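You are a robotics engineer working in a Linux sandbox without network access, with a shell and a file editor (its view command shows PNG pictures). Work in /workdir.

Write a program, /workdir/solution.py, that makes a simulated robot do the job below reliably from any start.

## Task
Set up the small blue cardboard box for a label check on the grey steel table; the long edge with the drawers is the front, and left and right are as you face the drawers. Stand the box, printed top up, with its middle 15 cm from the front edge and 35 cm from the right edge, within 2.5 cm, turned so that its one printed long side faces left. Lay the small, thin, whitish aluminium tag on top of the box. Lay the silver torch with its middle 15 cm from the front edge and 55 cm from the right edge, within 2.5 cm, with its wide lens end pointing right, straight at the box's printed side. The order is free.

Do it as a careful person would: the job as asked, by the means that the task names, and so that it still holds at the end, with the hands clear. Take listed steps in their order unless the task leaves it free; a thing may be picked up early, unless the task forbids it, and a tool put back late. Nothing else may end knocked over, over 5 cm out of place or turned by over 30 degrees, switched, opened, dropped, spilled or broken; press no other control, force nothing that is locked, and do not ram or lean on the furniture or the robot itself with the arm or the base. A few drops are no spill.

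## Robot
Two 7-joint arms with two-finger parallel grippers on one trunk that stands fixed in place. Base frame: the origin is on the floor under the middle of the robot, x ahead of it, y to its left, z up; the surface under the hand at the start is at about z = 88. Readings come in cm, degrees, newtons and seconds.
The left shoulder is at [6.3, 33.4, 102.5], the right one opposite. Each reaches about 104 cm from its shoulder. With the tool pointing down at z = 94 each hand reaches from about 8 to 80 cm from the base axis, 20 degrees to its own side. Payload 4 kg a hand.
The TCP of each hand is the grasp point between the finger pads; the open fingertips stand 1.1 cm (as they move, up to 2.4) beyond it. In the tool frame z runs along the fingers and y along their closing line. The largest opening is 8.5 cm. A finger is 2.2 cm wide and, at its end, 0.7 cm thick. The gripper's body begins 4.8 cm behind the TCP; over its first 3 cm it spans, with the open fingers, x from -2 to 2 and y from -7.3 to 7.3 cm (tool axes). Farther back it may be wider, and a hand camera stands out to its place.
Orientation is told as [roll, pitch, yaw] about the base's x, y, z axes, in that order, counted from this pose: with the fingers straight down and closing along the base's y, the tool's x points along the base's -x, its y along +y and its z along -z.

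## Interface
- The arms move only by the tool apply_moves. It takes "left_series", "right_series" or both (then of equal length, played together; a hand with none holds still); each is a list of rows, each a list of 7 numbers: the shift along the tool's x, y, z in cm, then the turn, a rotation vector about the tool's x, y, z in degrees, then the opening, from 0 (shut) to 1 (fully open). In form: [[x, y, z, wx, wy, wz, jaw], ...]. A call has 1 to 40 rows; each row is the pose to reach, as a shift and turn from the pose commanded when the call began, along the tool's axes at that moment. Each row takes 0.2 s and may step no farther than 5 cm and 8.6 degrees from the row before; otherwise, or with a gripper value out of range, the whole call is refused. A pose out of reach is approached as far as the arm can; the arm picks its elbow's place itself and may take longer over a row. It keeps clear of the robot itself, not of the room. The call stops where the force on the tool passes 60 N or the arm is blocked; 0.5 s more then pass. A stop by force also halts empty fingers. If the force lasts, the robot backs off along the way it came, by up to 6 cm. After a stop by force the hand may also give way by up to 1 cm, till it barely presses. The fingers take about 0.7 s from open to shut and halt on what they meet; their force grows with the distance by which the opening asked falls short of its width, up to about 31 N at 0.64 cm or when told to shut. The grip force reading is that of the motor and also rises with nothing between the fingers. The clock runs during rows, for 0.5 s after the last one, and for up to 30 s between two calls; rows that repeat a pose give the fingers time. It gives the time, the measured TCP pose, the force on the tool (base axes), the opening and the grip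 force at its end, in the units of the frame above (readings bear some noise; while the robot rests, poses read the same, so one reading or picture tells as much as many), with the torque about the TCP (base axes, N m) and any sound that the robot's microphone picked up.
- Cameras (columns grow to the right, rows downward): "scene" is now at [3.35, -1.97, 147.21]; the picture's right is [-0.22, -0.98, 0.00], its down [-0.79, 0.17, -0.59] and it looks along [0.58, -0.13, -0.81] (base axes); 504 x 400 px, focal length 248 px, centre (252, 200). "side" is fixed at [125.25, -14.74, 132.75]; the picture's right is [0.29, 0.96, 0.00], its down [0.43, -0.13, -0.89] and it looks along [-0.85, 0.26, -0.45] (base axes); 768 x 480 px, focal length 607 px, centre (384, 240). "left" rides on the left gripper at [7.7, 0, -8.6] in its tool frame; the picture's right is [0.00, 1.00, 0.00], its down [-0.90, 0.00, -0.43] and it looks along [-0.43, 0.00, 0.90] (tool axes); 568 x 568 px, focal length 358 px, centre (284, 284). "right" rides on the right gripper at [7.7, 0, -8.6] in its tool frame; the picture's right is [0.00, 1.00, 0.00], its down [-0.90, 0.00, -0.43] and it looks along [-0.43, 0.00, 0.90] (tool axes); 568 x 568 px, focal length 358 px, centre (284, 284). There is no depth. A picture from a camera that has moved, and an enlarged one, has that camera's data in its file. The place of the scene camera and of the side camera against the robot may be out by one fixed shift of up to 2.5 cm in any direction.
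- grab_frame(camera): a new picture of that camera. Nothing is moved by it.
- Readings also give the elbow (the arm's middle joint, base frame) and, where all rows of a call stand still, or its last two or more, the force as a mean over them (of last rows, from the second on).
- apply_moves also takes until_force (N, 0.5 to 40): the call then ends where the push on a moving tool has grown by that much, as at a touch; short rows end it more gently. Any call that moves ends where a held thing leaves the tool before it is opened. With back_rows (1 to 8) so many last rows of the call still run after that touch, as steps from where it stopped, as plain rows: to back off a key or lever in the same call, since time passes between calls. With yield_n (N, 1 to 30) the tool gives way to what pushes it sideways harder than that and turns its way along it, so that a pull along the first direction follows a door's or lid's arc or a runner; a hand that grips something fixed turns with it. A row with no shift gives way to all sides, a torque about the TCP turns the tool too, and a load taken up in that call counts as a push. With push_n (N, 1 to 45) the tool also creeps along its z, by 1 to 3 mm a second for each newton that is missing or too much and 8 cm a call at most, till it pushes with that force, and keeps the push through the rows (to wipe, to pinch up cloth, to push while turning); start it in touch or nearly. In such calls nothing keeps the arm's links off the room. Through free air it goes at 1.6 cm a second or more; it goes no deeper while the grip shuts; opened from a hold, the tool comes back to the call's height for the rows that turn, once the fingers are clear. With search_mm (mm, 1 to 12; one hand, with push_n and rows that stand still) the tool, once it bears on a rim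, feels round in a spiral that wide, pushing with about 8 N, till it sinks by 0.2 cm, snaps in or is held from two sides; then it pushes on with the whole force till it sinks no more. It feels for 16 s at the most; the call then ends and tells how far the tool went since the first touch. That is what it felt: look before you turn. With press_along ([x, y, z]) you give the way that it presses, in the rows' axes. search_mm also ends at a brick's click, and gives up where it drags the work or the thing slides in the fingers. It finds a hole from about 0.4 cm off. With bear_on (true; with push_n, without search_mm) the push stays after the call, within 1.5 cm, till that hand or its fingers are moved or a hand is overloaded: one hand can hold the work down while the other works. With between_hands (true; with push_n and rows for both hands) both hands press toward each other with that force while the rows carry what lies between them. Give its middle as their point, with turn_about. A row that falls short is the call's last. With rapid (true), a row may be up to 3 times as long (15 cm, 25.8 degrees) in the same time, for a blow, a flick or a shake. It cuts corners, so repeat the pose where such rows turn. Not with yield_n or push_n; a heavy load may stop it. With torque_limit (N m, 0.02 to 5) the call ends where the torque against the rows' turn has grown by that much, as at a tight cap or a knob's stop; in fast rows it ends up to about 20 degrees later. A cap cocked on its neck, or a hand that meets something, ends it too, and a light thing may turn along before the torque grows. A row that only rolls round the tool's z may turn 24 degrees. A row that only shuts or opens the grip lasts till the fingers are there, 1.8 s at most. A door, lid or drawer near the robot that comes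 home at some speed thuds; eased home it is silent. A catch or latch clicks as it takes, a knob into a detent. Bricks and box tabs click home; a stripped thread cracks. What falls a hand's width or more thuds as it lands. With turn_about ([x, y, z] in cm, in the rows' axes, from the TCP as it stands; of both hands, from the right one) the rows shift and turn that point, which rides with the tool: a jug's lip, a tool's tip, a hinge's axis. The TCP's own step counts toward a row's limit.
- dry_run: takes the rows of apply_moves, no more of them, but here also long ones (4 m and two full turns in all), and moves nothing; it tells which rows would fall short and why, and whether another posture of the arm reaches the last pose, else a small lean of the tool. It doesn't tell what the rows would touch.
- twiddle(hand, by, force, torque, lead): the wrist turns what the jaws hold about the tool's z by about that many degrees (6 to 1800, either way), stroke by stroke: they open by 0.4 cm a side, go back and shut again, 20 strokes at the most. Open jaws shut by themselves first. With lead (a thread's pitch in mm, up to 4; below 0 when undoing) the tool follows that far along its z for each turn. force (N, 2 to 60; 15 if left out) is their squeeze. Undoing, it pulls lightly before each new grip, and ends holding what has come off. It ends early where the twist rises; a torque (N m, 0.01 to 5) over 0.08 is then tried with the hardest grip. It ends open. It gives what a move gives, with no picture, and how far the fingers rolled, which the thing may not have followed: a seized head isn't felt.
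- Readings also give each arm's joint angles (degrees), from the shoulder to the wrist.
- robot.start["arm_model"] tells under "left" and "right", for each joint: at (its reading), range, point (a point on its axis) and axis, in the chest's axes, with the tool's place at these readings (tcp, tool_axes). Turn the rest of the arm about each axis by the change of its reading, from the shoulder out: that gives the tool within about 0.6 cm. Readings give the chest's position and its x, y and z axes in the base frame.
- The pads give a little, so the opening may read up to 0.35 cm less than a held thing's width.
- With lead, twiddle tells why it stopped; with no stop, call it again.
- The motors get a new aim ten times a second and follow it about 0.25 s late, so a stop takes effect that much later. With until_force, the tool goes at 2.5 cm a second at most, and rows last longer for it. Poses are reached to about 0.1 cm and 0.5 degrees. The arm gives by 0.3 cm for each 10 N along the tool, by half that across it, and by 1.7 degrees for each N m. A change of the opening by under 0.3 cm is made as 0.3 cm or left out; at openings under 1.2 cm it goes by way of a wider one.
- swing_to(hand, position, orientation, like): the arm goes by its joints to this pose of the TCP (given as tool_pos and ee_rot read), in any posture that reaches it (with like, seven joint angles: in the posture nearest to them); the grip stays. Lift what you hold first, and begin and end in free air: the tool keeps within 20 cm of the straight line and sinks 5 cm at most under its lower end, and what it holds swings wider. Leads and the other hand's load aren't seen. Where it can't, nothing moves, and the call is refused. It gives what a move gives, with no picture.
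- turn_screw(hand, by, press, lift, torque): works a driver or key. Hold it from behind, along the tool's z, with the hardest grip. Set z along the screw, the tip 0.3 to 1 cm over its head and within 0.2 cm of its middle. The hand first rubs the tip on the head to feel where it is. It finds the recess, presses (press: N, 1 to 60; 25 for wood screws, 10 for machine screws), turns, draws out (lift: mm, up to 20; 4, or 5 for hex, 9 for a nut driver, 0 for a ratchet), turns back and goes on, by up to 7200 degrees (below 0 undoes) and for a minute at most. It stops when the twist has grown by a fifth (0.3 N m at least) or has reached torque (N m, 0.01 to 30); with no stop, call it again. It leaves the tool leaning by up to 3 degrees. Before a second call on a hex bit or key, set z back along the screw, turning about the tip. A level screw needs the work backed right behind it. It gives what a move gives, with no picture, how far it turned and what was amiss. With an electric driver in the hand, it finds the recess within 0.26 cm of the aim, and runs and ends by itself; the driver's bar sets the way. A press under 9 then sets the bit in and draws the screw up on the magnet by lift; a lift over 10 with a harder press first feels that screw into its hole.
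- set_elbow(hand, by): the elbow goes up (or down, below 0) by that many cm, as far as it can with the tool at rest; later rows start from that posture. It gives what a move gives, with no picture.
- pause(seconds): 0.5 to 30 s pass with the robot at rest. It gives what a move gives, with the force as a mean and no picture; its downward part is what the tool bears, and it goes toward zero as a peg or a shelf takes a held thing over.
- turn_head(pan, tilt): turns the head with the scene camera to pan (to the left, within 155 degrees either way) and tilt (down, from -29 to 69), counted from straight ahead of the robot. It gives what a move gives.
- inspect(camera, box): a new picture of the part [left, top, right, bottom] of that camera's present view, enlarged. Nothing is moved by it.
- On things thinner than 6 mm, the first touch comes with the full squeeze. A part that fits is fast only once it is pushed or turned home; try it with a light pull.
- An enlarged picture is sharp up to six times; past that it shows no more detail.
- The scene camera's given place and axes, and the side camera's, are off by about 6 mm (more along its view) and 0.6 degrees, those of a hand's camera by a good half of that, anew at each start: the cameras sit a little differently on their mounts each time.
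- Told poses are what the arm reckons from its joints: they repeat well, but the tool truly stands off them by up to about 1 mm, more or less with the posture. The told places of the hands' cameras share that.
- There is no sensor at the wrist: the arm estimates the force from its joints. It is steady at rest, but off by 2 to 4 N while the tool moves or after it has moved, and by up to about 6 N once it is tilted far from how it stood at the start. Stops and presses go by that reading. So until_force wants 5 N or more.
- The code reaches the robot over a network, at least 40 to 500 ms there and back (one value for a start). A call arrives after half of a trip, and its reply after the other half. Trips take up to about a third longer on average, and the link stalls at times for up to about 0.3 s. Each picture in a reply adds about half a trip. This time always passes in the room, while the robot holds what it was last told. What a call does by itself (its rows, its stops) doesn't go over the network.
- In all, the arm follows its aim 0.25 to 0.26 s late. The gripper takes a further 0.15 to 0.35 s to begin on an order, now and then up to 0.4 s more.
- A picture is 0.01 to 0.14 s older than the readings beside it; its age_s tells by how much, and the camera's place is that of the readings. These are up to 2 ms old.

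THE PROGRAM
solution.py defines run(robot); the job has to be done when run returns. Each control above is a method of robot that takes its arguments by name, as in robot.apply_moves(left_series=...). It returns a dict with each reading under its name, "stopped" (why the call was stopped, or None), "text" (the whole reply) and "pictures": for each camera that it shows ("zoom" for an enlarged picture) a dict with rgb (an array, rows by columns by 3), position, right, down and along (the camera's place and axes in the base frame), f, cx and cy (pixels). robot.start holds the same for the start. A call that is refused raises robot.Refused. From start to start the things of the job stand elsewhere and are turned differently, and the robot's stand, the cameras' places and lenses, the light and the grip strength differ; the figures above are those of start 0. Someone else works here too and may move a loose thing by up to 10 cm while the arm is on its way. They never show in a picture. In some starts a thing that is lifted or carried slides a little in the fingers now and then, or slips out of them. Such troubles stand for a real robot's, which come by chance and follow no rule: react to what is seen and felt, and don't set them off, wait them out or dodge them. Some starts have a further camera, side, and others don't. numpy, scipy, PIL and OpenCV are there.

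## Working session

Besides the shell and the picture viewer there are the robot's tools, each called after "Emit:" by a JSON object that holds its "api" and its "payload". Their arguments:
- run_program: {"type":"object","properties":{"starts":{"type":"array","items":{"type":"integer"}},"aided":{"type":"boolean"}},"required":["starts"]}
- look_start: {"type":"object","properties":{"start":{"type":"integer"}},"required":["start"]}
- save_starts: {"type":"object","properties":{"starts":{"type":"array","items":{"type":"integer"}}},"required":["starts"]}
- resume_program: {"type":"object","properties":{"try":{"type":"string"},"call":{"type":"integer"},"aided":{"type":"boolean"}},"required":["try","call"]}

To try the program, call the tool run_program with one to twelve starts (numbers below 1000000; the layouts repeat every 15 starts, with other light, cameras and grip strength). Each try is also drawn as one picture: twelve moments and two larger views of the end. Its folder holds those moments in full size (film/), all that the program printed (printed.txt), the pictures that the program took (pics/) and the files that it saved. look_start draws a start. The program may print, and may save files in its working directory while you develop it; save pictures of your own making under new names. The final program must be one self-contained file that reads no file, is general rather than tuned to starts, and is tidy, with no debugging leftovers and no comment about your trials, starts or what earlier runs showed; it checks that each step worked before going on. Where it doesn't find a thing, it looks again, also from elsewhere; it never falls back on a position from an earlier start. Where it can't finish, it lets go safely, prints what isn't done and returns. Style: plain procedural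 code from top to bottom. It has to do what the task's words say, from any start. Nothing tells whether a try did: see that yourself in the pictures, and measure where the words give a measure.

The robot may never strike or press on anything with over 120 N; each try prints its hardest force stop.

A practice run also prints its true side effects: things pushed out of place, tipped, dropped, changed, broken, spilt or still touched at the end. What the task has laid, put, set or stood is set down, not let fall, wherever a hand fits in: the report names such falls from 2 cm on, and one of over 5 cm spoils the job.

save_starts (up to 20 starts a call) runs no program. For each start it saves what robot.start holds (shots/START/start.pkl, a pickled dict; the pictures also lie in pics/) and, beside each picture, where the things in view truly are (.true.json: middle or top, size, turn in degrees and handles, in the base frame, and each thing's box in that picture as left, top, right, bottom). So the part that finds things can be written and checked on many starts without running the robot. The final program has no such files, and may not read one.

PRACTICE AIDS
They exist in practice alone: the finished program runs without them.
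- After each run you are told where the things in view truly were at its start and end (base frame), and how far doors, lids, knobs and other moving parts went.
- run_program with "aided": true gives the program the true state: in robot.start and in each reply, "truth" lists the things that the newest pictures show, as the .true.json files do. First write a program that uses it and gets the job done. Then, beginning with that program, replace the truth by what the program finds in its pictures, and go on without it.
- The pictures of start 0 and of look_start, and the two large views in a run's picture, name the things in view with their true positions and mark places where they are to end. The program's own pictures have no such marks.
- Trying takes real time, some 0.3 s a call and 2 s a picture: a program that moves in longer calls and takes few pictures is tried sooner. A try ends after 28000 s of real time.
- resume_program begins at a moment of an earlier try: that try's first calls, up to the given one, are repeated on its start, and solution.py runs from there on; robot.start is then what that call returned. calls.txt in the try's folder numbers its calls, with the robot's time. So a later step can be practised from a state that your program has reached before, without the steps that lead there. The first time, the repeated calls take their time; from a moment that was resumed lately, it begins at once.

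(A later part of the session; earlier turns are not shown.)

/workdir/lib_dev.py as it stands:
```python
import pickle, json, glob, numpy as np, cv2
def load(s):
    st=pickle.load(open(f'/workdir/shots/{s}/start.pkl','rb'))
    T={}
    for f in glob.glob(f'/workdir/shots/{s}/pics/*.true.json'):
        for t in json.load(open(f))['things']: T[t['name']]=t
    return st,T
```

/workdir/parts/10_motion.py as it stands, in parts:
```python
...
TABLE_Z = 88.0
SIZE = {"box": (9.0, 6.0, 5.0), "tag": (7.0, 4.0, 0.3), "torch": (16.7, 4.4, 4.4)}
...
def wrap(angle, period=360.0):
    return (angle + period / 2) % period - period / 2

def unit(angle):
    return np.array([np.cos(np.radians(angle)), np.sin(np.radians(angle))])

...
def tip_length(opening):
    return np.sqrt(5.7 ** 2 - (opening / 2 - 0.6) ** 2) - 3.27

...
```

View /workdir/pics/a.png

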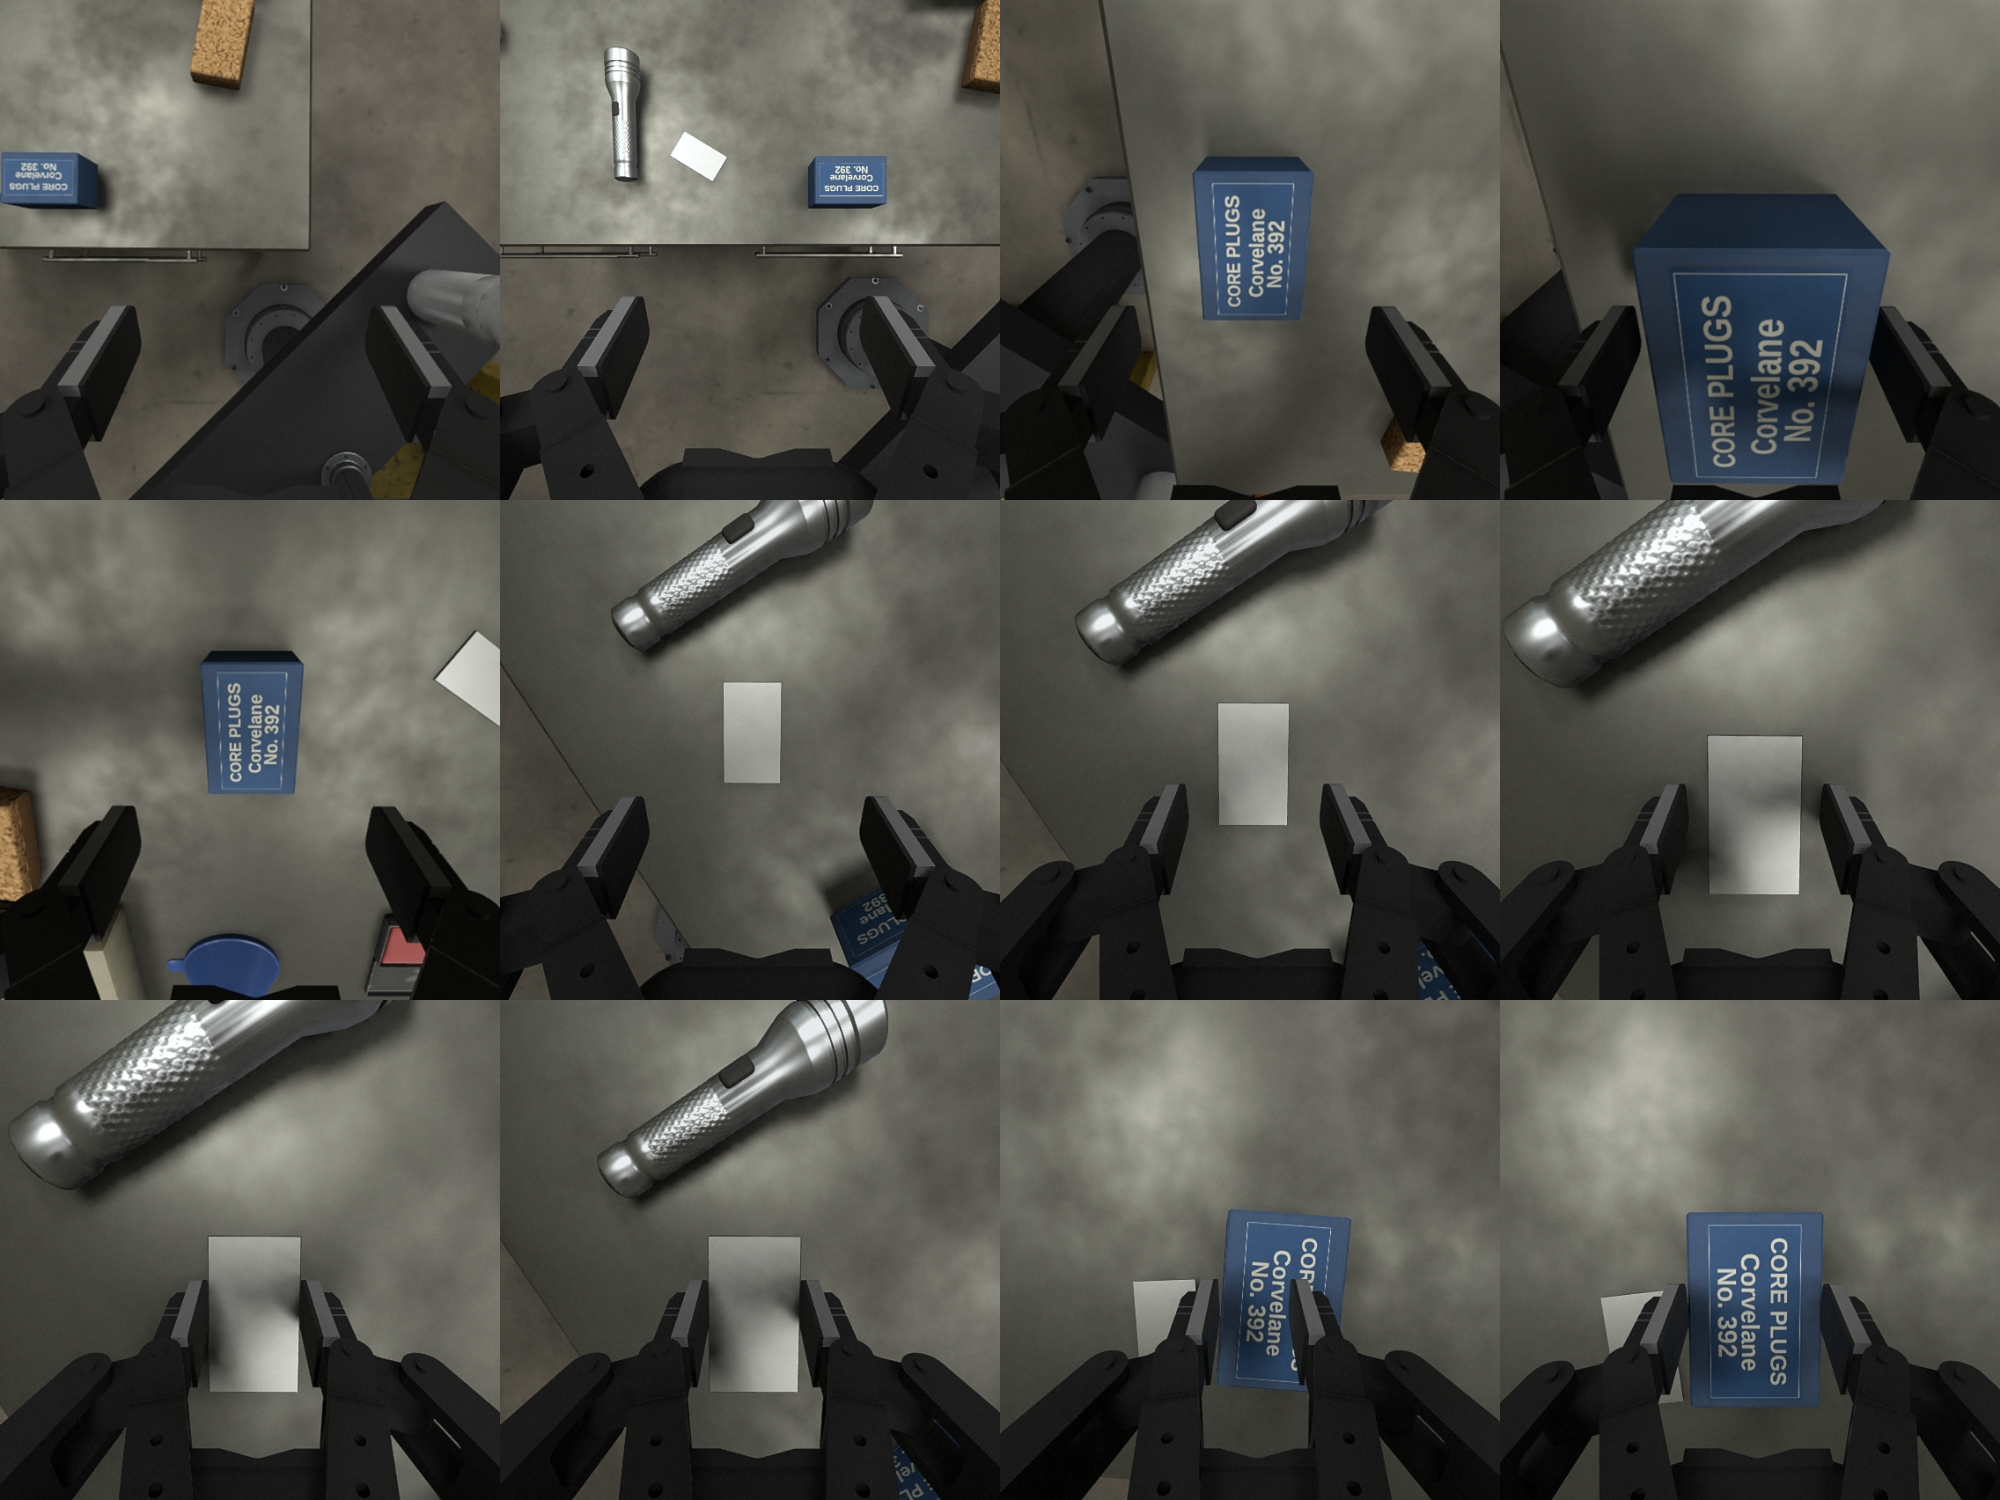

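```bash
cd /workdir; python3 -c "
import pickle,cv2,numpy as np
L=pickle.load(open('runs/003_start0/log.pkl','rb'));M=pickle.load(open('runs/003_start2/log.pkl','rb'))
def sheet(ims,name):
    ims=[cv2.resize(l[2]['rgb'],(500,500)) for l in ims]
    ims+=[ims[0]*0]*(-len(ims)%4)
    cv2.imwrite(name,np.vstack([np.hstack(ims[i:i+4]) for i in range(0,len(ims),4)])[...,::-1])
sheet([L[0],M[0],M[2],M[20],L[22],L[23],L[25],L[38]],'pics/a.png')
"
```

```text
(no output)
```

View /workdir/pics/a.png

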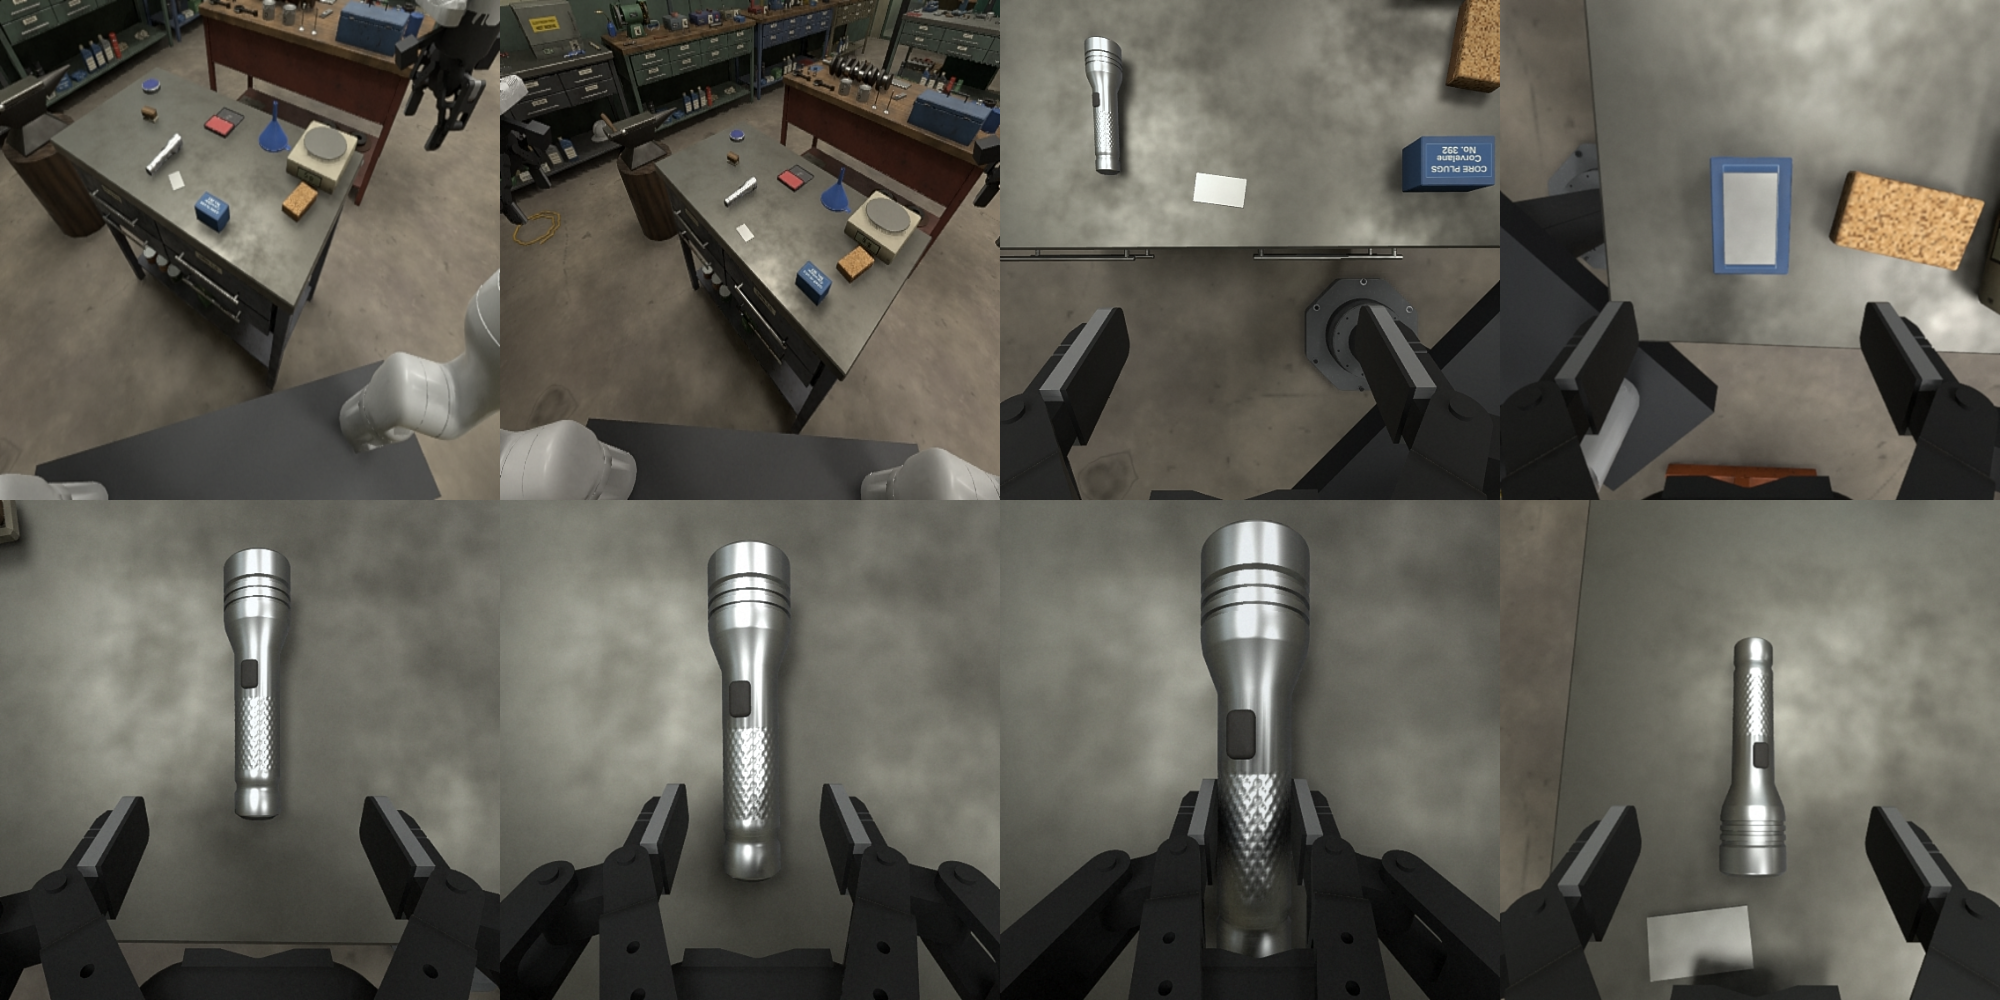

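Emit:
{"api": "save_starts", "payload": {"starts": [15,16,17,18,19,20,21,22,23,24,25,26,27,28,29,30,31,32,33,34]}}

```text
shots/15: start.pkl, pics/000_scene.true.json, pics/000_right.true.json, pics/000_left.true.json, pics/000_side.true.json
shots/16: start.pkl, pics/000_scene.true.json, pics/000_right.true.json, pics/000_left.true.json, pics/000_side.true.json
shots/17: start.pkl, pics/000_scene.true.json, pics/000_right.true.json, pics/000_left.true.json, pics/000_side.true.json
shots/18: start.pkl, pics/000_scene.true.json, pics/000_right.true.json, pics/000_left.true.json, pics/000_side.true.json
shots/19: start.pkl, pics/000_scene.true.json, pics/000_right.true.json, pics/000_left.true.json, pics/000_side.true.json
shots/20: start.pkl, pics/000_scene.true.json, pics/000_right.true.json, pics/000_left.true.json, pics/000_side.true.json
shots/21: start.pkl, pics/000_scene.true.json, pics/000_right.true.json, pics/000_left.true.json, pics/000_side.true.json
shots/22: start.pkl, pics/000_scene.true.json, pics/000_right.true.json, pics/000_left.true.json, pics/000_side.true.json
shots/23: start.pkl, pics/000_scene.true.json, pics/000_right.true.json, pics/000_left.true.json, pics/000_side.true.json
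shots/24: start.pkl, pics/000_scene.true.json, pics/000_right.true.json, pics/000_left.true.json, pics/000_side.true.json
shots/25: start.pkl, pics/000_scene.true.json, pics/000_right.true.json, pics/000_left.true.json, pics/000_side.true.json
shots/26: start.pkl, pics/000_scene.true.json, pics/000_right.true.json, pics/000_left.true.json, pics/000_side.true.json
shots/27: start.pkl, pics/000_scene.true.json, pics/000_right.true.json, pics/000_left.true.json, pics/000_side.true.json
shots/28: start.pkl, pics/000_scene.true.json, pics/000_right.true.json, pics/000_left.true.json, pics/000_side.true.json
shots/29: start.pkl, pics/000_scene.true.json, pics/000_right.true.json, pics/000_left.true.json, pics/000_side.true.json
shots/30: start.pkl, pics/000_scene.true.json, pics/000_right.true.json, pics/000_left.true.json, pics/000_side.true.json
shots/31: start.pkl, pics/000_scene.true.json, pics/000_right.true.json, pics/000_left.true.json, pics/000_side.true.json
shots/32: start.pkl, pics/000_scene.true.json, pics/000_right.true.json, pics/000_left.true.json, pics/000_side.true.json
shots/33: start.pkl, pics/000_scene.true.json, pics/000_right.true.json, pics/000_left.true.json, pics/000_side.true.json
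shots/34: start.pkl, pics/000_scene.true.json, pics/000_right.true.json, pics/000_left.true.json, pics/000_side.true.json
```

```bash
cd /workdir; cat > t1.py <<'E'
import pickle,cv2,numpy as np
L=pickle.load(open('runs/003_start0/log.pkl','rb'));M=pickle.load(open('runs/003_start2/log.pkl','rb'))
def project(pic,P):
    d=np.asarray(P,float)-pic['position']; z=d@pic['along']
    return np.stack([pic['cx']+pic['f']*(d@pic['right'])/z,pic['cy']+pic['f']*(d@pic['down'])/z],-1)
print(type(L[22][3]), L[22][3] if 0 else '')
out=[]
for l in (L[22],L[23],M[22],M[31],L[38],M[38]):
    T=l[3]['things'] if isinstance(l[3],dict) else l[3]
    t=[t for t in T if t['name']=='torch'][0]
    a=np.radians(t['yaw']); ex=np.array([np.cos(a),np.sin(a),0]); ey=np.array([-ex[1],ex[0],0])
    s,w=np.meshgrid(np.arange(-10,10,0.025),np.arange(-4,4,0.025))
    P=np.array([*t['centre'][:2],89.9])+s[...,None]*ex+w[...,None]*ey
    uv=project(l[2],P).astype(np.float32)
    im=cv2.remap(l[2]['rgb'],uv[...,0],uv[...,1],cv2.INTER_CUBIC)
    for k in range(-10,10): cv2.line(im,((k+10)*40,0),((k+10)*40,20 if k else 320),(255,255,0),1)
    for k in range(-4,4): cv2.line(im,(0,(k+4)*40),(20 if k else 800,(k+4)*40),(255,255,0),1)
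    out.append(im); print(t,l[2]['position'])
cv2.imwrite('pics/a.png',np.vstack([np.hstack(out[i:i+2]) for i in (0,2,4)])[...,::-1])
from lib_dev import *
for cam in ('left','right'):
  r=[]
  for s in range(35):
    p=load(s)[0]['pictures'][cam]; r.append((p['f'],p['rgb'].shape[0],round(p['rgb'].mean())))
  print(set(x[:2] for x in r),[x[2] for x in r])
print([ (s,list(load(s)[0]['pictures'])[-1],load(s)[0]['pictures']['scene']['f']) for s in range(15,35)])
for s in (15,16,17,30): 
    st,T=load(s); print(s,[(n,T[n]['centre'],T[n]['yaw']) for n in ('parts box','aluminium plate','torch','marking out table')],st['head pan, tilt'])
E
python3 t1.py
```

```text
<class 'list'> 
{'name': 'torch', 'centre': [84.5, 10.7, 90.2], 'size': [16.7, 4.4, 4.4], 'yaw': -45.0, 'tilt': 0, 'foot_top_z': [88.0, 92.4], 'handles': [[82.8, 12.3, 89.8]]} [ 80.94  14.36 109.94]
{'name': 'torch', 'centre': [84.5, 10.7, 90.2], 'size': [16.7, 4.4, 4.4], 'yaw': -45.0, 'tilt': 0, 'foot_top_z': [88.0, 92.4], 'handles': [[82.8, 12.3, 89.8]]} [ 82.41  12.54 106.11]
{'name': 'torch', 'centre': [82.9, 7.4, 90.2], 'size': [16.7, 4.4, 4.4], 'yaw': -45.0, 'tilt': 0, 'foot_top_z': [88.0, 92.4], 'handles': [[81.2, 8.9, 89.8]]} [ 80.59   9.65 110.07]
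{'name': 'torch', 'centre': [67.2, 3.4, 90.2], 'size': [16.7, 4.4, 4.4], 'yaw': -106.0, 'tilt': 0, 'foot_top_z': [88.0, 92.4], 'handles': [[67.8, 5.7, 89.8]]} [ 67.57   4.67 110.17]
{'name': 'torch', 'centre': [77.7, 7.1, 90.2], 'size': [16.7, 4.4, 4.4], 'yaw': -136.0, 'tilt': 0, 'foot_top_z': [88.0, 92.4], 'handles': [[79.3, 8.8, 89.8]]} [ 74.94   4.46 112.21]
{'name': 'torch', 'centre': [74.4, 3.6, 90.2], 'size': [16.7, 4.4, 4.4], 'yaw': -136.0, 'tilt': 0, 'foot_top_z': [88.0, 92.4], 'handles': [[76.0, 5.3, 89.8]]} [ 74.34   3.6  112.75]
{(358.2, 568)} [65, 64, 71, 71, 68, 75, 92, 63, 76, 79, 78, 73, 69, 111, 72, 67, 70, 69, 88, 79, 68, 78, 77, 106, 61, 77, 70, 60, 63, 83, 76, 68, 73, 88, 90]
{(358.2, 568)} [88, 81, 84, 73, 93, 84, 76, 98, 86, 80, 87, 80, 79, 81, 77, 94, 87, 82, 92, 89, 74, 83, 80, 99, 83, 89, 75, 81, 93, 89, 84, 83, 87, 82, 79]
[(15, 'side', 222.9), (16, 'side', 210.9), (17, 'side', 217.6), (18, 'side', 206.4), (19, 'side', 240.7), (20, 'side', 199.4), (21, 'side', 223.2), (22, 'side', 223.1), (23, 'side', 234.8), (24, 'side', 198.8), (25, 'side', 239.7), (26, 'side', 202.1), (27, 'side', 233.6), (28, 'side', 203.3), (29, 'side', 213.1), (30, 'side', 213.9), (31, 'side', 240.0), (32, 'side', 191.0), (33, 'side', 197.3), (34, 'side', 221.0)]
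15 [('parts box', [57.3, -3.9, 90.5], 45.0), ('aluminium plate', [74.3, 7.0, 88.1], -166.0), ('torch', [84.5, 10.7, 90.2], -45.0), ('marking out table', [88.4, -3.5, 44.0], -135.0)] [0.6, 49.1]
16 [('parts box', [62.2, -1.5, 90.5], 45.0), ('aluminium plate', [65.9, 6.4, 88.1], -80.0), ('torch', [84.9, 9.9, 90.2], -45.0), ('marking out table', [84.9, -7.1, 44.0], -135.0)] [-18.3, 47.3]
17 [('parts box', [46.0, -18.6, 90.5], 45.0), ('aluminium plate', [65.1, 4.1, 88.1], -143.0), ('torch', [82.9, 7.4, 90.2], -45.0), ('marking out table', [84.9, -7.1, 44.0], -135.0)] [-16.8, 43.5]
30 [('parts box', [57.3, -3.9, 90.5], 45.0), ('aluminium plate', [74.3, 7.0, 88.1], -166.0), ('torch', [84.5, 10.7, 90.2], -45.0), ('marking out table', [88.4, -3.5, 44.0], -135.0)] [2.7, 56.4]
```

View /workdir/pics/a.png

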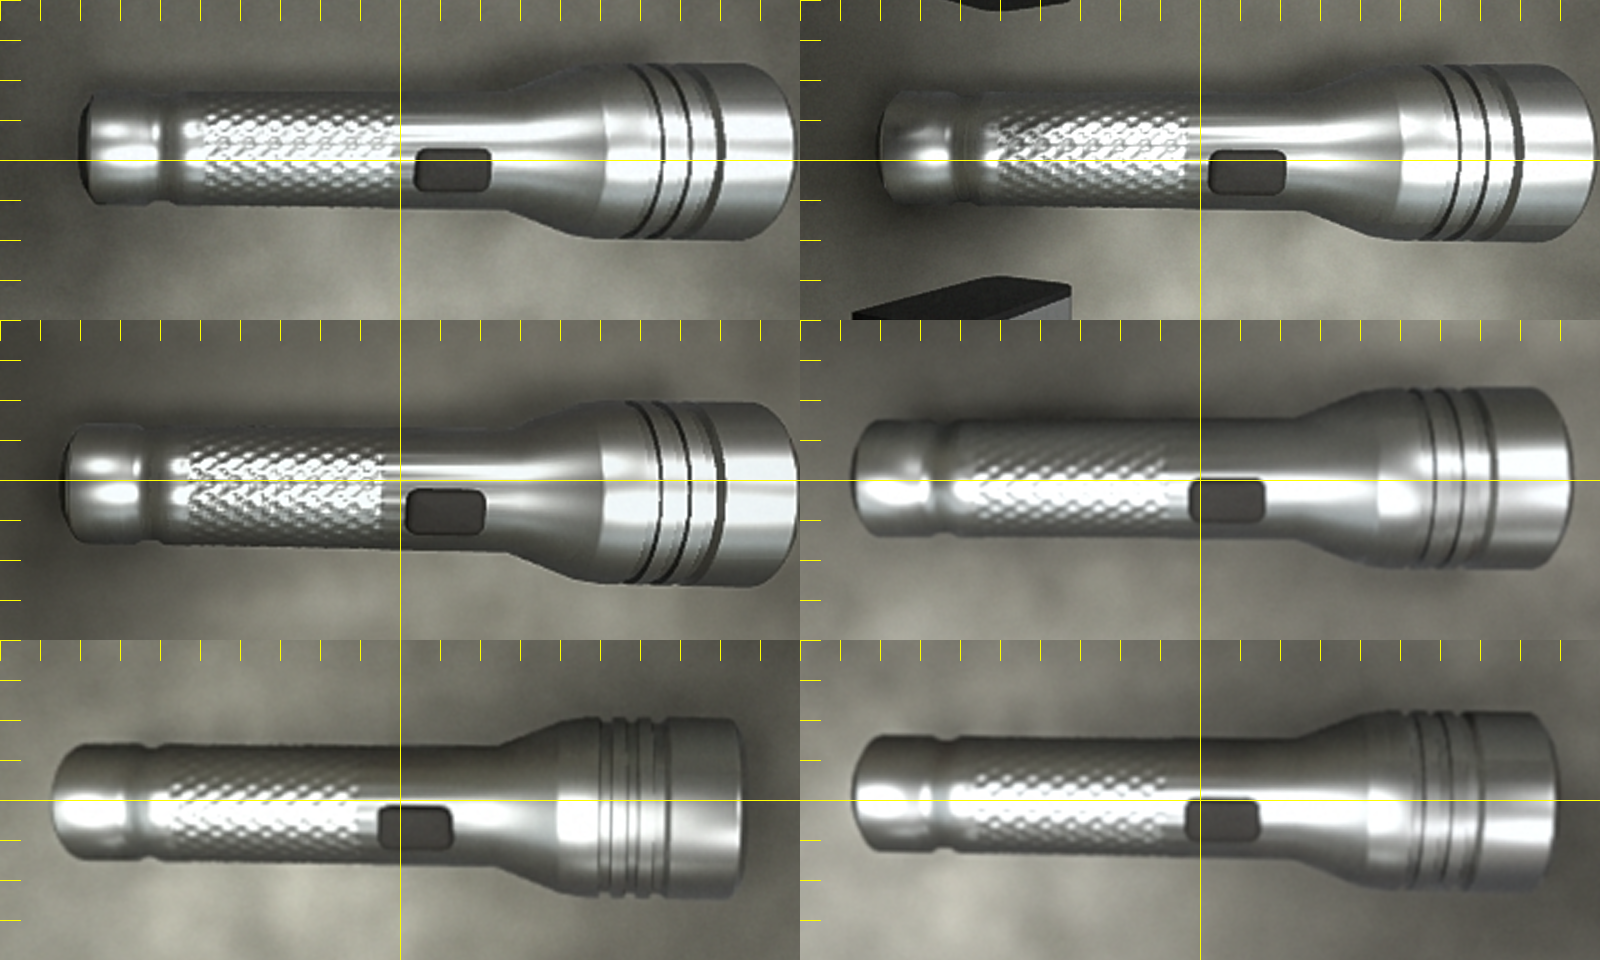

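```bash
cd /workdir; cat > parts/20_vision.py <<'E'

TABLE_SIZE = (110.0, 60.0)
TORCH_PROFILE = [(-8.3, 1.3), (-7.9, 1.5), (2.5, 1.5), (4.7, 2.17), (8.3, 2.2)]
MID_HEIGHT = {"box": 2.5, "tag": 0.3, "torch": 1.9}
LEAST_SCORE = {"box": 0.55, "tag": 0.5, "torch": 0.4}
CAMERA_AT = np.array([7.7, 0.0, -8.6])
CAMERA_AXES = np.array([[0.0, 1.0, 0.0], [-0.903, 0.0, -0.43], [-0.43, 0.0, 0.903]])

def on_table(table, u, v):
    return table[:2] + np.multiply.outer(u, unit(table[2])) + np.multiply.outer(v, unit(table[2] - 90))

def from_edges(table, xy):
    return (xy - table[:2]) @ unit(table[2]), (xy - table[:2]) @ unit(table[2] - 90)

def at_height(xy, z):
    return np.concatenate([xy, np.full(xy.shape[:-1] + (1,), z)], -1)

def placed(points, thing):
    (c, s) = unit(thing[3])
    return points @ np.array([[c, s, 0], [-s, c, 0], [0, 0, 1]]) + thing[:3]

def project(picture, points):
    offset = points - picture["position"]
    scale = picture["f"] / np.maximum(offset @ picture["along"], 0.1)
    return np.stack([picture["cx"] - 0.5 + scale * (offset @ picture["right"]),
                     picture["cy"] - 0.5 + scale * (offset @ picture["down"])], -1).astype(np.float32)

def visible(picture, points, margin=0.0):
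    column, row = np.moveaxis(project(picture, points), -1, 0)
    seen = (np.minimum(column, row) > margin) & (column < picture["width"] - 1 - margin) & (row < picture["height"] - 1 - margin)
    if "opening" in picture:
        opening = picture["opening"]
        tips = (np.array([[1.1, opening / 2, tip_length(opening)], [-1.1, opening / 2, tip_length(opening)]]) - CAMERA_AT) @ CAMERA_AXES.T
        tips = picture["f"] * tips[:, :2] / tips[:, 2:]
        below, aside = row - picture["cy"] + margin, abs(column - picture["cx"]) + margin
        seen &= (below < 0.58 * picture["f"]) & ((below < tips[0, 1] - 14) | (aside < tips[1, 0] - 10))
    return seen

def prepared(picture, opening=None):
    rgb = np.asarray(picture["rgb"], np.float32)
    picture = dict(picture, rgb=rgb, height=rgb.shape[0], width=rgb.shape[1])
    return picture if opening is None else dict(picture, opening=opening)

def smoothed(picture, spot, blur):
    pixels = max(blur * picture["f"] / max((spot - picture["position"]) @ picture["along"], 10.0), 0.6)
    red, green, blue = cv2.split(cv2.GaussianBlur(picture["rgb"], (0, 0), pixels) + 10)
    return cv2.merge([np.log(red + green + blue), (blue - red) / (blue + red), (red - green) / (red + green)]), pixels

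def resampled(picture, image, points):
    return cv2.remap(image, project(picture, points), None, cv2.INTER_LINEAR, borderMode=cv2.BORDER_REPLICATE)

def slopes(image):
    return cv2.Sobel(image, cv2.CV_32F, 1, 0, scale=0.125), cv2.Sobel(image, cv2.CV_32F, 0, 1, scale=0.125)

def edges(image, floor):
    across, down = slopes(image)
    norm = np.sqrt(across ** 2 + down ** 2 + floor ** 2)
    return across / norm, down / norm

def table_from_afar(picture):
    cell = 0.7
    image = smoothed(picture, np.array([60.0, 0.0, TABLE_Z]), 0.3)[0]
    u, v = np.meshgrid(np.arange(-130, 130, cell), np.arange(-10, 130, cell))
    long, short = (int(size / cell / 2) for size in TABLE_SIZE)
    best = (0.0, None)
    for angle in range(0, 181):
        points = at_height(on_table(np.array([0.0, 0.0, angle]), u, v), TABLE_Z)
        seen = visible(picture, points, 2).astype(np.float32)
        view = resampled(picture, image, points)
        light_u, light_v = edges(view[..., 0], 0.04)
        red_u, red_v = edges(view[..., 2], 0.006)
        step_u = cv2.blur(seen * np.maximum(light_u - abs(light_v), abs(red_u) - abs(red_v)), (1, 2 * short))
        step_v = cv2.blur(seen * np.maximum(abs(light_v) - abs(light_u), abs(red_v) - abs(red_u)), (2 * long, 1))
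        front = cv2.blur(seen * (light_v - abs(light_u)), (2 * long, 1))
        busy = cv2.blur(seen * (light_u ** 2 + light_v ** 2) + 0.3 * (1 - seen), (2 * long - 16, 2 * short - 16))
        score = (1.5 * np.roll(front, short, 0) + np.roll(step_u, long, 1) - busy
                 + 0.5 * np.roll(cv2.dilate(step_v, np.ones((9, 1))), -short, 0))
        score = score[short:-short, long:-long]
        row, column = np.unravel_index(score.argmax(), score.shape)
        if score[row, column] > best[0]:
            best = (score[row, column], np.r_[points[row, column, :2], angle])
    return best

def convex_pieces(name):
    if name == "torch":
        ring = unit(np.arange(0, 360, 15)).T
        rings = [np.c_[np.full(len(ring), s), r * ring + [0, 1.87 + 0.042 * s]] for s, r in TORCH_PROFILE]
        return [np.vstack(pair) for pair in zip(rings, rings[1:])]
    length, width, height = SIZE[name]
    levels = (0.0, height) if name == "box" else (height,)
    return [np.array([[x * length / 2, y * width / 2, z] for x in (-1, 1) for y in (-1, 1) for z in levels])]

def shadow(name, thing, eye, level):
    pieces = [placed(piece, thing) - eye for piece in convex_pieces(name)]
    return [eye[:2] + piece[:, :2] * (level - eye[2]) / piece[:, 2:] for piece in pieces]

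def doubled(across, down):
    norm = np.hypot(across, down) + 1e-6
    return (across ** 2 - down ** 2) / norm, 2 * across * down / norm

def match_shape(picture, name, near, reach, headings, cell, allowed=None):
    level = near[2] + MID_HEIGHT[name]
    half = int((np.hypot(*SIZE[name][:2]) / 2 + (3.5 if name != "tag" else 1.0)) / cell)
    count = int(reach / cell) + half
    offsets = np.stack(np.meshgrid(*[np.arange(-count, count + 1) * cell] * 2), -1)
    points = at_height(near[:2] + offsets, level)
    image, blur = smoothed(picture, np.r_[near[:2], level], cell)
    view = resampled(picture, image, points)
    seen = visible(picture, points, 1.5 * blur).astype(np.float32)
    if name == "box":
        across, down = edges(np.clip(view[..., 1], 0.03, 0.25), 0.015)
        inside = np.clip(view[..., 1] * 5, 0, 1) * 0.3 - 0.2
    else:
        across, down = edges(view[..., 0], 0.025)
        busy = across ** 2 + down ** 2
        colourful = np.clip(np.hypot(view[..., 1] + 0.03, 1.5 * view[..., 2]) * 10 - 0.9, 0, 1)
        inside = (0.4 * busy - 0.25 if name == "torch" else -0.6 * busy) - colourful
    if name == "torch":
        across, down = doubled(across, down)
    field = cv2.merge([across * seen, down * seen, inside * seen])
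    centres = points[half:-half, half:-half, :2]
    barred = 0.0 if allowed is None else np.where(allowed(centres), 0.0, 9.0)
    found = []
    for heading in headings:
        mask = np.zeros((4 * half + 2, 4 * half + 2), np.float32)
        for outline in shadow(name, np.r_[near[:3], heading], picture["position"], level):
            corners = ((outline - near[:2]) / cell + half + 0.25) * 2
            cv2.fillConvexPoly(mask, cv2.convexHull(np.round(corners * 16).astype(np.int32)), 1.0, shift=4)
        mask = cv2.resize(mask, None, fx=0.5, fy=0.5, interpolation=cv2.INTER_AREA)
        across, down = slopes(mask)
        rim = np.hypot(across, down)
        if name == "torch":
            across, down = doubled(across, down)
        core = cv2.erode(mask, np.ones((5, 5))) if name == "tag" else mask
        template = cv2.merge([across / rim.sum(), down / rim.sum(), core / core.sum()])
        score = cv2.matchTemplate(field, template, cv2.TM_CCORR) - barred
        row, column = np.unravel_index(score.argmax(), score.shape)
        share = (seen[row:row + 2 * half + 1, column:column + 2 * half + 1] * rim).sum() / rim.sum()
        found.append((float(score[row, column]), share, np.r_[centres[row, column], near[2], heading]))
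    return sorted(found, key=lambda entry: -entry[0])

def find_shape(picture, name, near, reach, allowed=None):
    period = 360 if name == "torch" else 180
    starts = []
    for score, share, thing in match_shape(picture, name, near, reach, range(0, period, 6), 0.25, allowed):
        if len(starts) < 3 and score > 0.15 and all(np.linalg.norm(thing[:2] - other[:2]) > 3 or abs(wrap(thing[3] - other[3], period)) > 25 for other in starts):
            starts.append(thing)
    best = (0.0, 0.0, None)
    for thing in starts:
        thing = match_shape(picture, name, thing, 2.0, thing[3] + np.arange(-9, 10, 3), 0.18)[0][2]
        best = max(best, match_shape(picture, name, thing, 0.6, thing[3] + np.arange(-3, 3.1, 0.75), 0.1)[0], key=lambda entry: entry[0])
    return best[0] / max(best[1], 0.6), best[1], best[2]
E
cat parts/10_motion.py parts/20_vision.py > vis.py; cat > t_table.py <<'E'
import vis as S, time, sys
from lib_dev import *
for s in range(35):
    st,T=load(s); tb=T['marking out table']
    tt=np.r_[np.array(tb['centre'][:2])+55*S.unit(tb['yaw'])-30*S.unit(tb['yaw']+90),tb['yaw']+180]
    t=time.time(); sc,tab=S.table_from_afar(S.prepared(st['pictures']['scene']))
    print(s,round(sc,2),np.round(S.from_edges(tt,tab[:2]),1),tab[2]-tt[2],round(time.time()-t,1))
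E
python3 t_table.py
```

```text
0 1.44 [ 1.4 -1. ] 1.0 1.6
1 1.59 [-0.6 -0.9] 1.0 1.5
2 1.33 [ 1.6 -0.3] 0.0 1.5
3 1.43 [0.2 2.1] 1.0 1.6
4 1.42 [ 2.4 -0.9] -1.0 1.6
5 1.47 [ 1.7 -0.9] 0.0 1.5
6 1.58 [ 2.  -1.4] -1.0 1.5
7 1.51 [-0.4 -0.7] -1.0 1.4
8 2.05 [0.8 1.5] 1.0 1.4
9 1.27 [-0.6  1.9] 0.0 1.5
10 1.58 [ 0.3 -0.8] 0.0 1.5
11 1.56 [-0.5  0.6] 0.0 1.5
12 1.63 [ 1.5 -0.3] 1.0 1.5
13 1.67 [0.2 0.7] 0.0 1.5
14 1.55 [1.6 2. ] 0.0 1.5
15 1.47 [ 0.9 -0.8] -1.0 1.6
16 1.51 [0.2 1.8] 0.0 1.5
17 1.43 [-1.9  0.4] 0.0 1.5
18 1.35 [2.4 1.3] 0.0 1.5
19 1.52 [0.1 2.5] 1.0 1.5
20 1.49 [-0.4  1.9] 0.0 1.5
21 2.22 [ 1.7 -1.4] 0.0 1.5
22 1.41 [ 0.1 -0.8] 0.0 1.6
23 1.58 [-0.4  2.1] 0.0 1.5
24 1.51 [ 0.2 -0.1] -1.0 1.6
25 1.56 [-0.5  1.4] 1.0 1.6
26 1.9 [ 0.2 -0.1] 0.0 1.5
27 1.36 [0.9 1.1] 0.0 1.5
28 1.89 [ 0.5 -2.8] -1.0 1.5
29 1.63 [-0.5  2. ] 0.0 1.5
30 1.68 [0.7 1.8] 1.0 1.6
31 1.36 [ 2.4 -0.9] -1.0 1.6
32 1.52 [ 0.2 -1. ] 0.0 1.5
33 1.59 [2.4 1.3] 0.0 1.5
34 1.49 [3.1 2.7] -2.0 1.6
```

```bash
cd /workdir; cat > t_things.py <<'E'
import vis as S, time, sys, pickle, numpy as np
N={"parts box": "box", "aluminium plate": "tag", "torch": "torch"}
def items(path):
    T={}
    for i,(label,cam,pic,truth,reply) in enumerate(pickle.load(open(path,'rb'))):
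        for t in truth: T[t['name']]=t
        if cam!='scene': yield i,label,S.prepared(pic,reply[cam+'_opening']),dict(T),[t['name'] for t in truth]
rng=np.random.default_rng(0)
for path in sys.argv[1:]:
  for i,label,pic,T,names in items(path):
    if label.split()[-1] in('lifted','over','released','gripped'): continue
    tb=T['marking out table']; tt=np.r_[np.array(tb['centre'][:2])+55*S.unit(tb['yaw'])-30*S.unit(tb['yaw']+90),tb['yaw']+180]
    def allowed(xy):
        u,v=S.from_edges(tt,xy); return (u>0)&(u<110)&(v>0)&(v<60)
    for n,name in N.items():
        if label not in('overview','corner') and not label.startswith(name): continue
        t=T[n]; tp=np.array([*t['centre'][:2],t['foot_top_z'][0],t['yaw']])
        near=tp+np.r_[rng.uniform(-7,7,2),0,0]; reach=12
        if label in('overview','corner'): near=np.r_[S.on_table(tt,45. if label=='overview' else 10.,15.),88,0]; reach=35
        t0=time.time(); sc,share,p=S.find_shape(pic,name,near,reach,allowed)
        e=None if p is None else (np.round((p[:2]-tp[:2])@np.array([S.unit(tp[3]),S.unit(tp[3]+90)]).T,2),round(S.wrap(p[3]-tp[3],360 if name=='torch' else 180),1))
        print(i,label,name,'score %.2f share %.2f'%(sc,share),e,'in view' if n in names else '', round(time.time()-t0,1))
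E
python3 t_things.py runs/003_start0/log.pkl runs/003_start2/log.pkl
```

```text
1 corner box score 0.76 share 0.81 (array([0.13, 0.02]), np.float64(-3.0)) in view 0.7
1 corner tag score 0.56 share 1.00 (array([23.41,  2.03]), np.float64(31.0)) in view 0.7
1 corner torch score 0.33 share 1.00 (array([-15.4 , -35.37]), np.float64(88.5)) in view 1.2
2 overview box score 0.57 share 1.00 (array([-0.19, -0.29]), np.float64(1.5)) in view 0.6
2 overview tag score 0.90 share 1.00 (array([0.15, 0.27]), np.float64(-0.5)) in view 0.7
2 overview torch score 0.81 share 1.00 (array([-0.23, -0.43]), np.float64(0.8)) in view 1.1
3 box high box score 0.93 share 1.00 (array([ 0.1 , -0.21]), np.float64(0.0)) in view 0.4
4 box hover box score 0.95 share 1.00 (array([ 0.01, -0.1 ]), np.float64(-0.8)) in view 0.4
5 box near box score 0.98 share 1.00 (array([ 0.01, -0.17]), np.float64(0.0)) in view 0.4
6 box down box score 0.65 share 0.38 (array([-0.1 , -0.16]), np.float64(0.0)) in view 0.4
11 box after box score 0.87 share 1.00 (array([-0.04, -0.2 ]), np.float64(0.0)) in view 0.3
12 tag high tag score 0.85 share 1.00 (array([-0.19,  0.14]), np.float64(0.2)) in view 0.2
13 tag hover tag score 0.81 share 1.00 (array([-0.25,  0.19]), np.float64(-0.5)) in view 0.3
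14 tag near tag score 0.69 share 1.00 (array([-0.18,  0.14]), np.float64(0.2)) in view 0.2
15 tag down tag score 0.44 share 1.00 (array([-7.08,  1.55]), np.float64(-71.8)) in view 0.2
20 tag after tag score 0.94 share 1.00 (array([-0.22,  0.34]), np.float64(-0.2)) in view 0.2
21 torch high torch score 0.82 share 1.00 (array([-0.3 , -0.23]), np.float64(0.8)) in view 0.7
22 torch hover torch score 0.79 share 1.00 (array([-0.3 , -0.35]), np.float64(0.8)) in view 0.6
23 torch near torch score 0.82 share 1.00 (array([-0.38, -0.51]), np.float64(2.2)) in view 0.7
24 torch down torch score 0.89 share 0.80 (array([-0.28, -0.39]), np.float64(1.5)) in view 0.7
29 torch after torch score 0.85 share 1.00 (array([-0.28, -0.25]), np.float64(0.0)) in view 0.7
30 torch high torch score 0.80 share 1.00 (array([-0.15,  0.17]), np.float64(-0.8)) in view 0.7
31 torch hover torch score 0.82 share 1.00 (array([-0.  ,  0.12]), np.float64(0.0)) in view 0.7
32 torch near torch score 0.87 share 0.70 (array([ 0.08, -0.15]), np.float64(-2.2)) in view 0.7
33 torch down torch score 0.73 share 0.49 (array([ 0.21, -0.08]), np.float64(0.8)) in view 0.7
38 torch after torch score 0.93 share 1.00 (array([-0.15,  0.12]), np.float64(0.2)) in view 0.7
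1 corner box score 0.72 share 1.00 (array([ 0.04, -0.28]), np.float64(0.0)) in view 0.6
1 corner tag score 0.47 share 1.00 (array([30.84, -1.25]), np.float64(8.8)) in view 0.7
1 corner torch score 0.32 share 1.00 (array([-17.88, -39.28]), np.float64(-85.5)) in view 1.1
2 overview box score 0.81 share 1.00 (array([-0.02, -0.44]), np.float64(1.5)) in view 0.6
2 overview tag score 0.95 share 1.00 (array([-0.27,  0.1 ]), np.float64(1.2)) in view 0.7
2 overview torch score 0.88 share 1.00 (array([0.13, 0.53]), np.float64(1.5)) in view 1.1
3 box high box score 0.95 share 1.00 (array([ 0.18, -0.06]), np.float64(0.0)) in view 0.4
4 box hover box score 0.94 share 1.00 (array([ 0.16, -0.07]), np.float64(-0.8)) in view 0.4
5 box near box score 0.79 share 0.49 (array([-0.12, -0.17]), np.float64(0.2)) in view 0.4
6 box down box score 0.65 share 0.40 (array([-0.  , -0.23]), np.float64(0.2)) in view 0.3
11 box after box score 0.60 share 0.39 (array([-0.23,  0.11]), np.float64(1.0)) in view 0.4
12 tag high tag score 0.91 share 1.00 (array([-0.07,  0.01]), np.float64(-0.2)) in view 0.3
13 tag hover tag score 0.91 share 1.00 (array([-0.12, -0.02]), np.float64(-0.2)) in view 0.3
14 tag near tag score 0.82 share 1.00 (array([-0.09, -0.07]), np.float64(-0.2)) in view 0.3
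15 tag down tag score 0.25 share 0.88 (array([-9.08,  2.83]), np.float64(-82.0)) in view 0.3
20 tag after tag score 0.95 share 1.00 (array([-0.18,  0.05]), np.float64(0.2)) in view 0.3
21 torch high torch score 0.91 share 1.00 (array([0.07, 0.15]), np.float64(1.5)) in view 0.7
22 torch hover torch score 0.86 share 1.00 (array([ 0.08, -0.05]), np.float64(3.0)) in view 0.7
23 torch near torch score 0.86 share 1.00 (array([0.07, 0.06]), np.float64(2.2)) in view 0.7
24 torch down torch score 0.79 share 0.76 (array([-0.12,  0.21]), np.float64(0.8)) in view 0.7
29 torch after torch score 0.87 share 1.00 (array([0.07, 0.29]), np.float64(1.0)) in view 0.7
30 torch high torch score 0.88 share 1.00 (array([-0.18, -0.07]), np.float64(0.2)) in view 0.7
31 torch hover torch score 0.88 share 1.00 (array([-0.22, -0.09]), np.float64(0.2)) in view 0.7
32 torch near torch score 0.89 share 0.75 (array([-0.2 , -0.05]), np.float64(0.2)) in view 0.7
33 torch down torch score 0.53 share 0.74 (array([-6.07, -0.07]), np.float64(-179.8)) in view 0.7
38 torch after torch score 0.91 share 1.00 (array([-0.2 , -0.07]), np.float64(1.0)) in view 0.7
```

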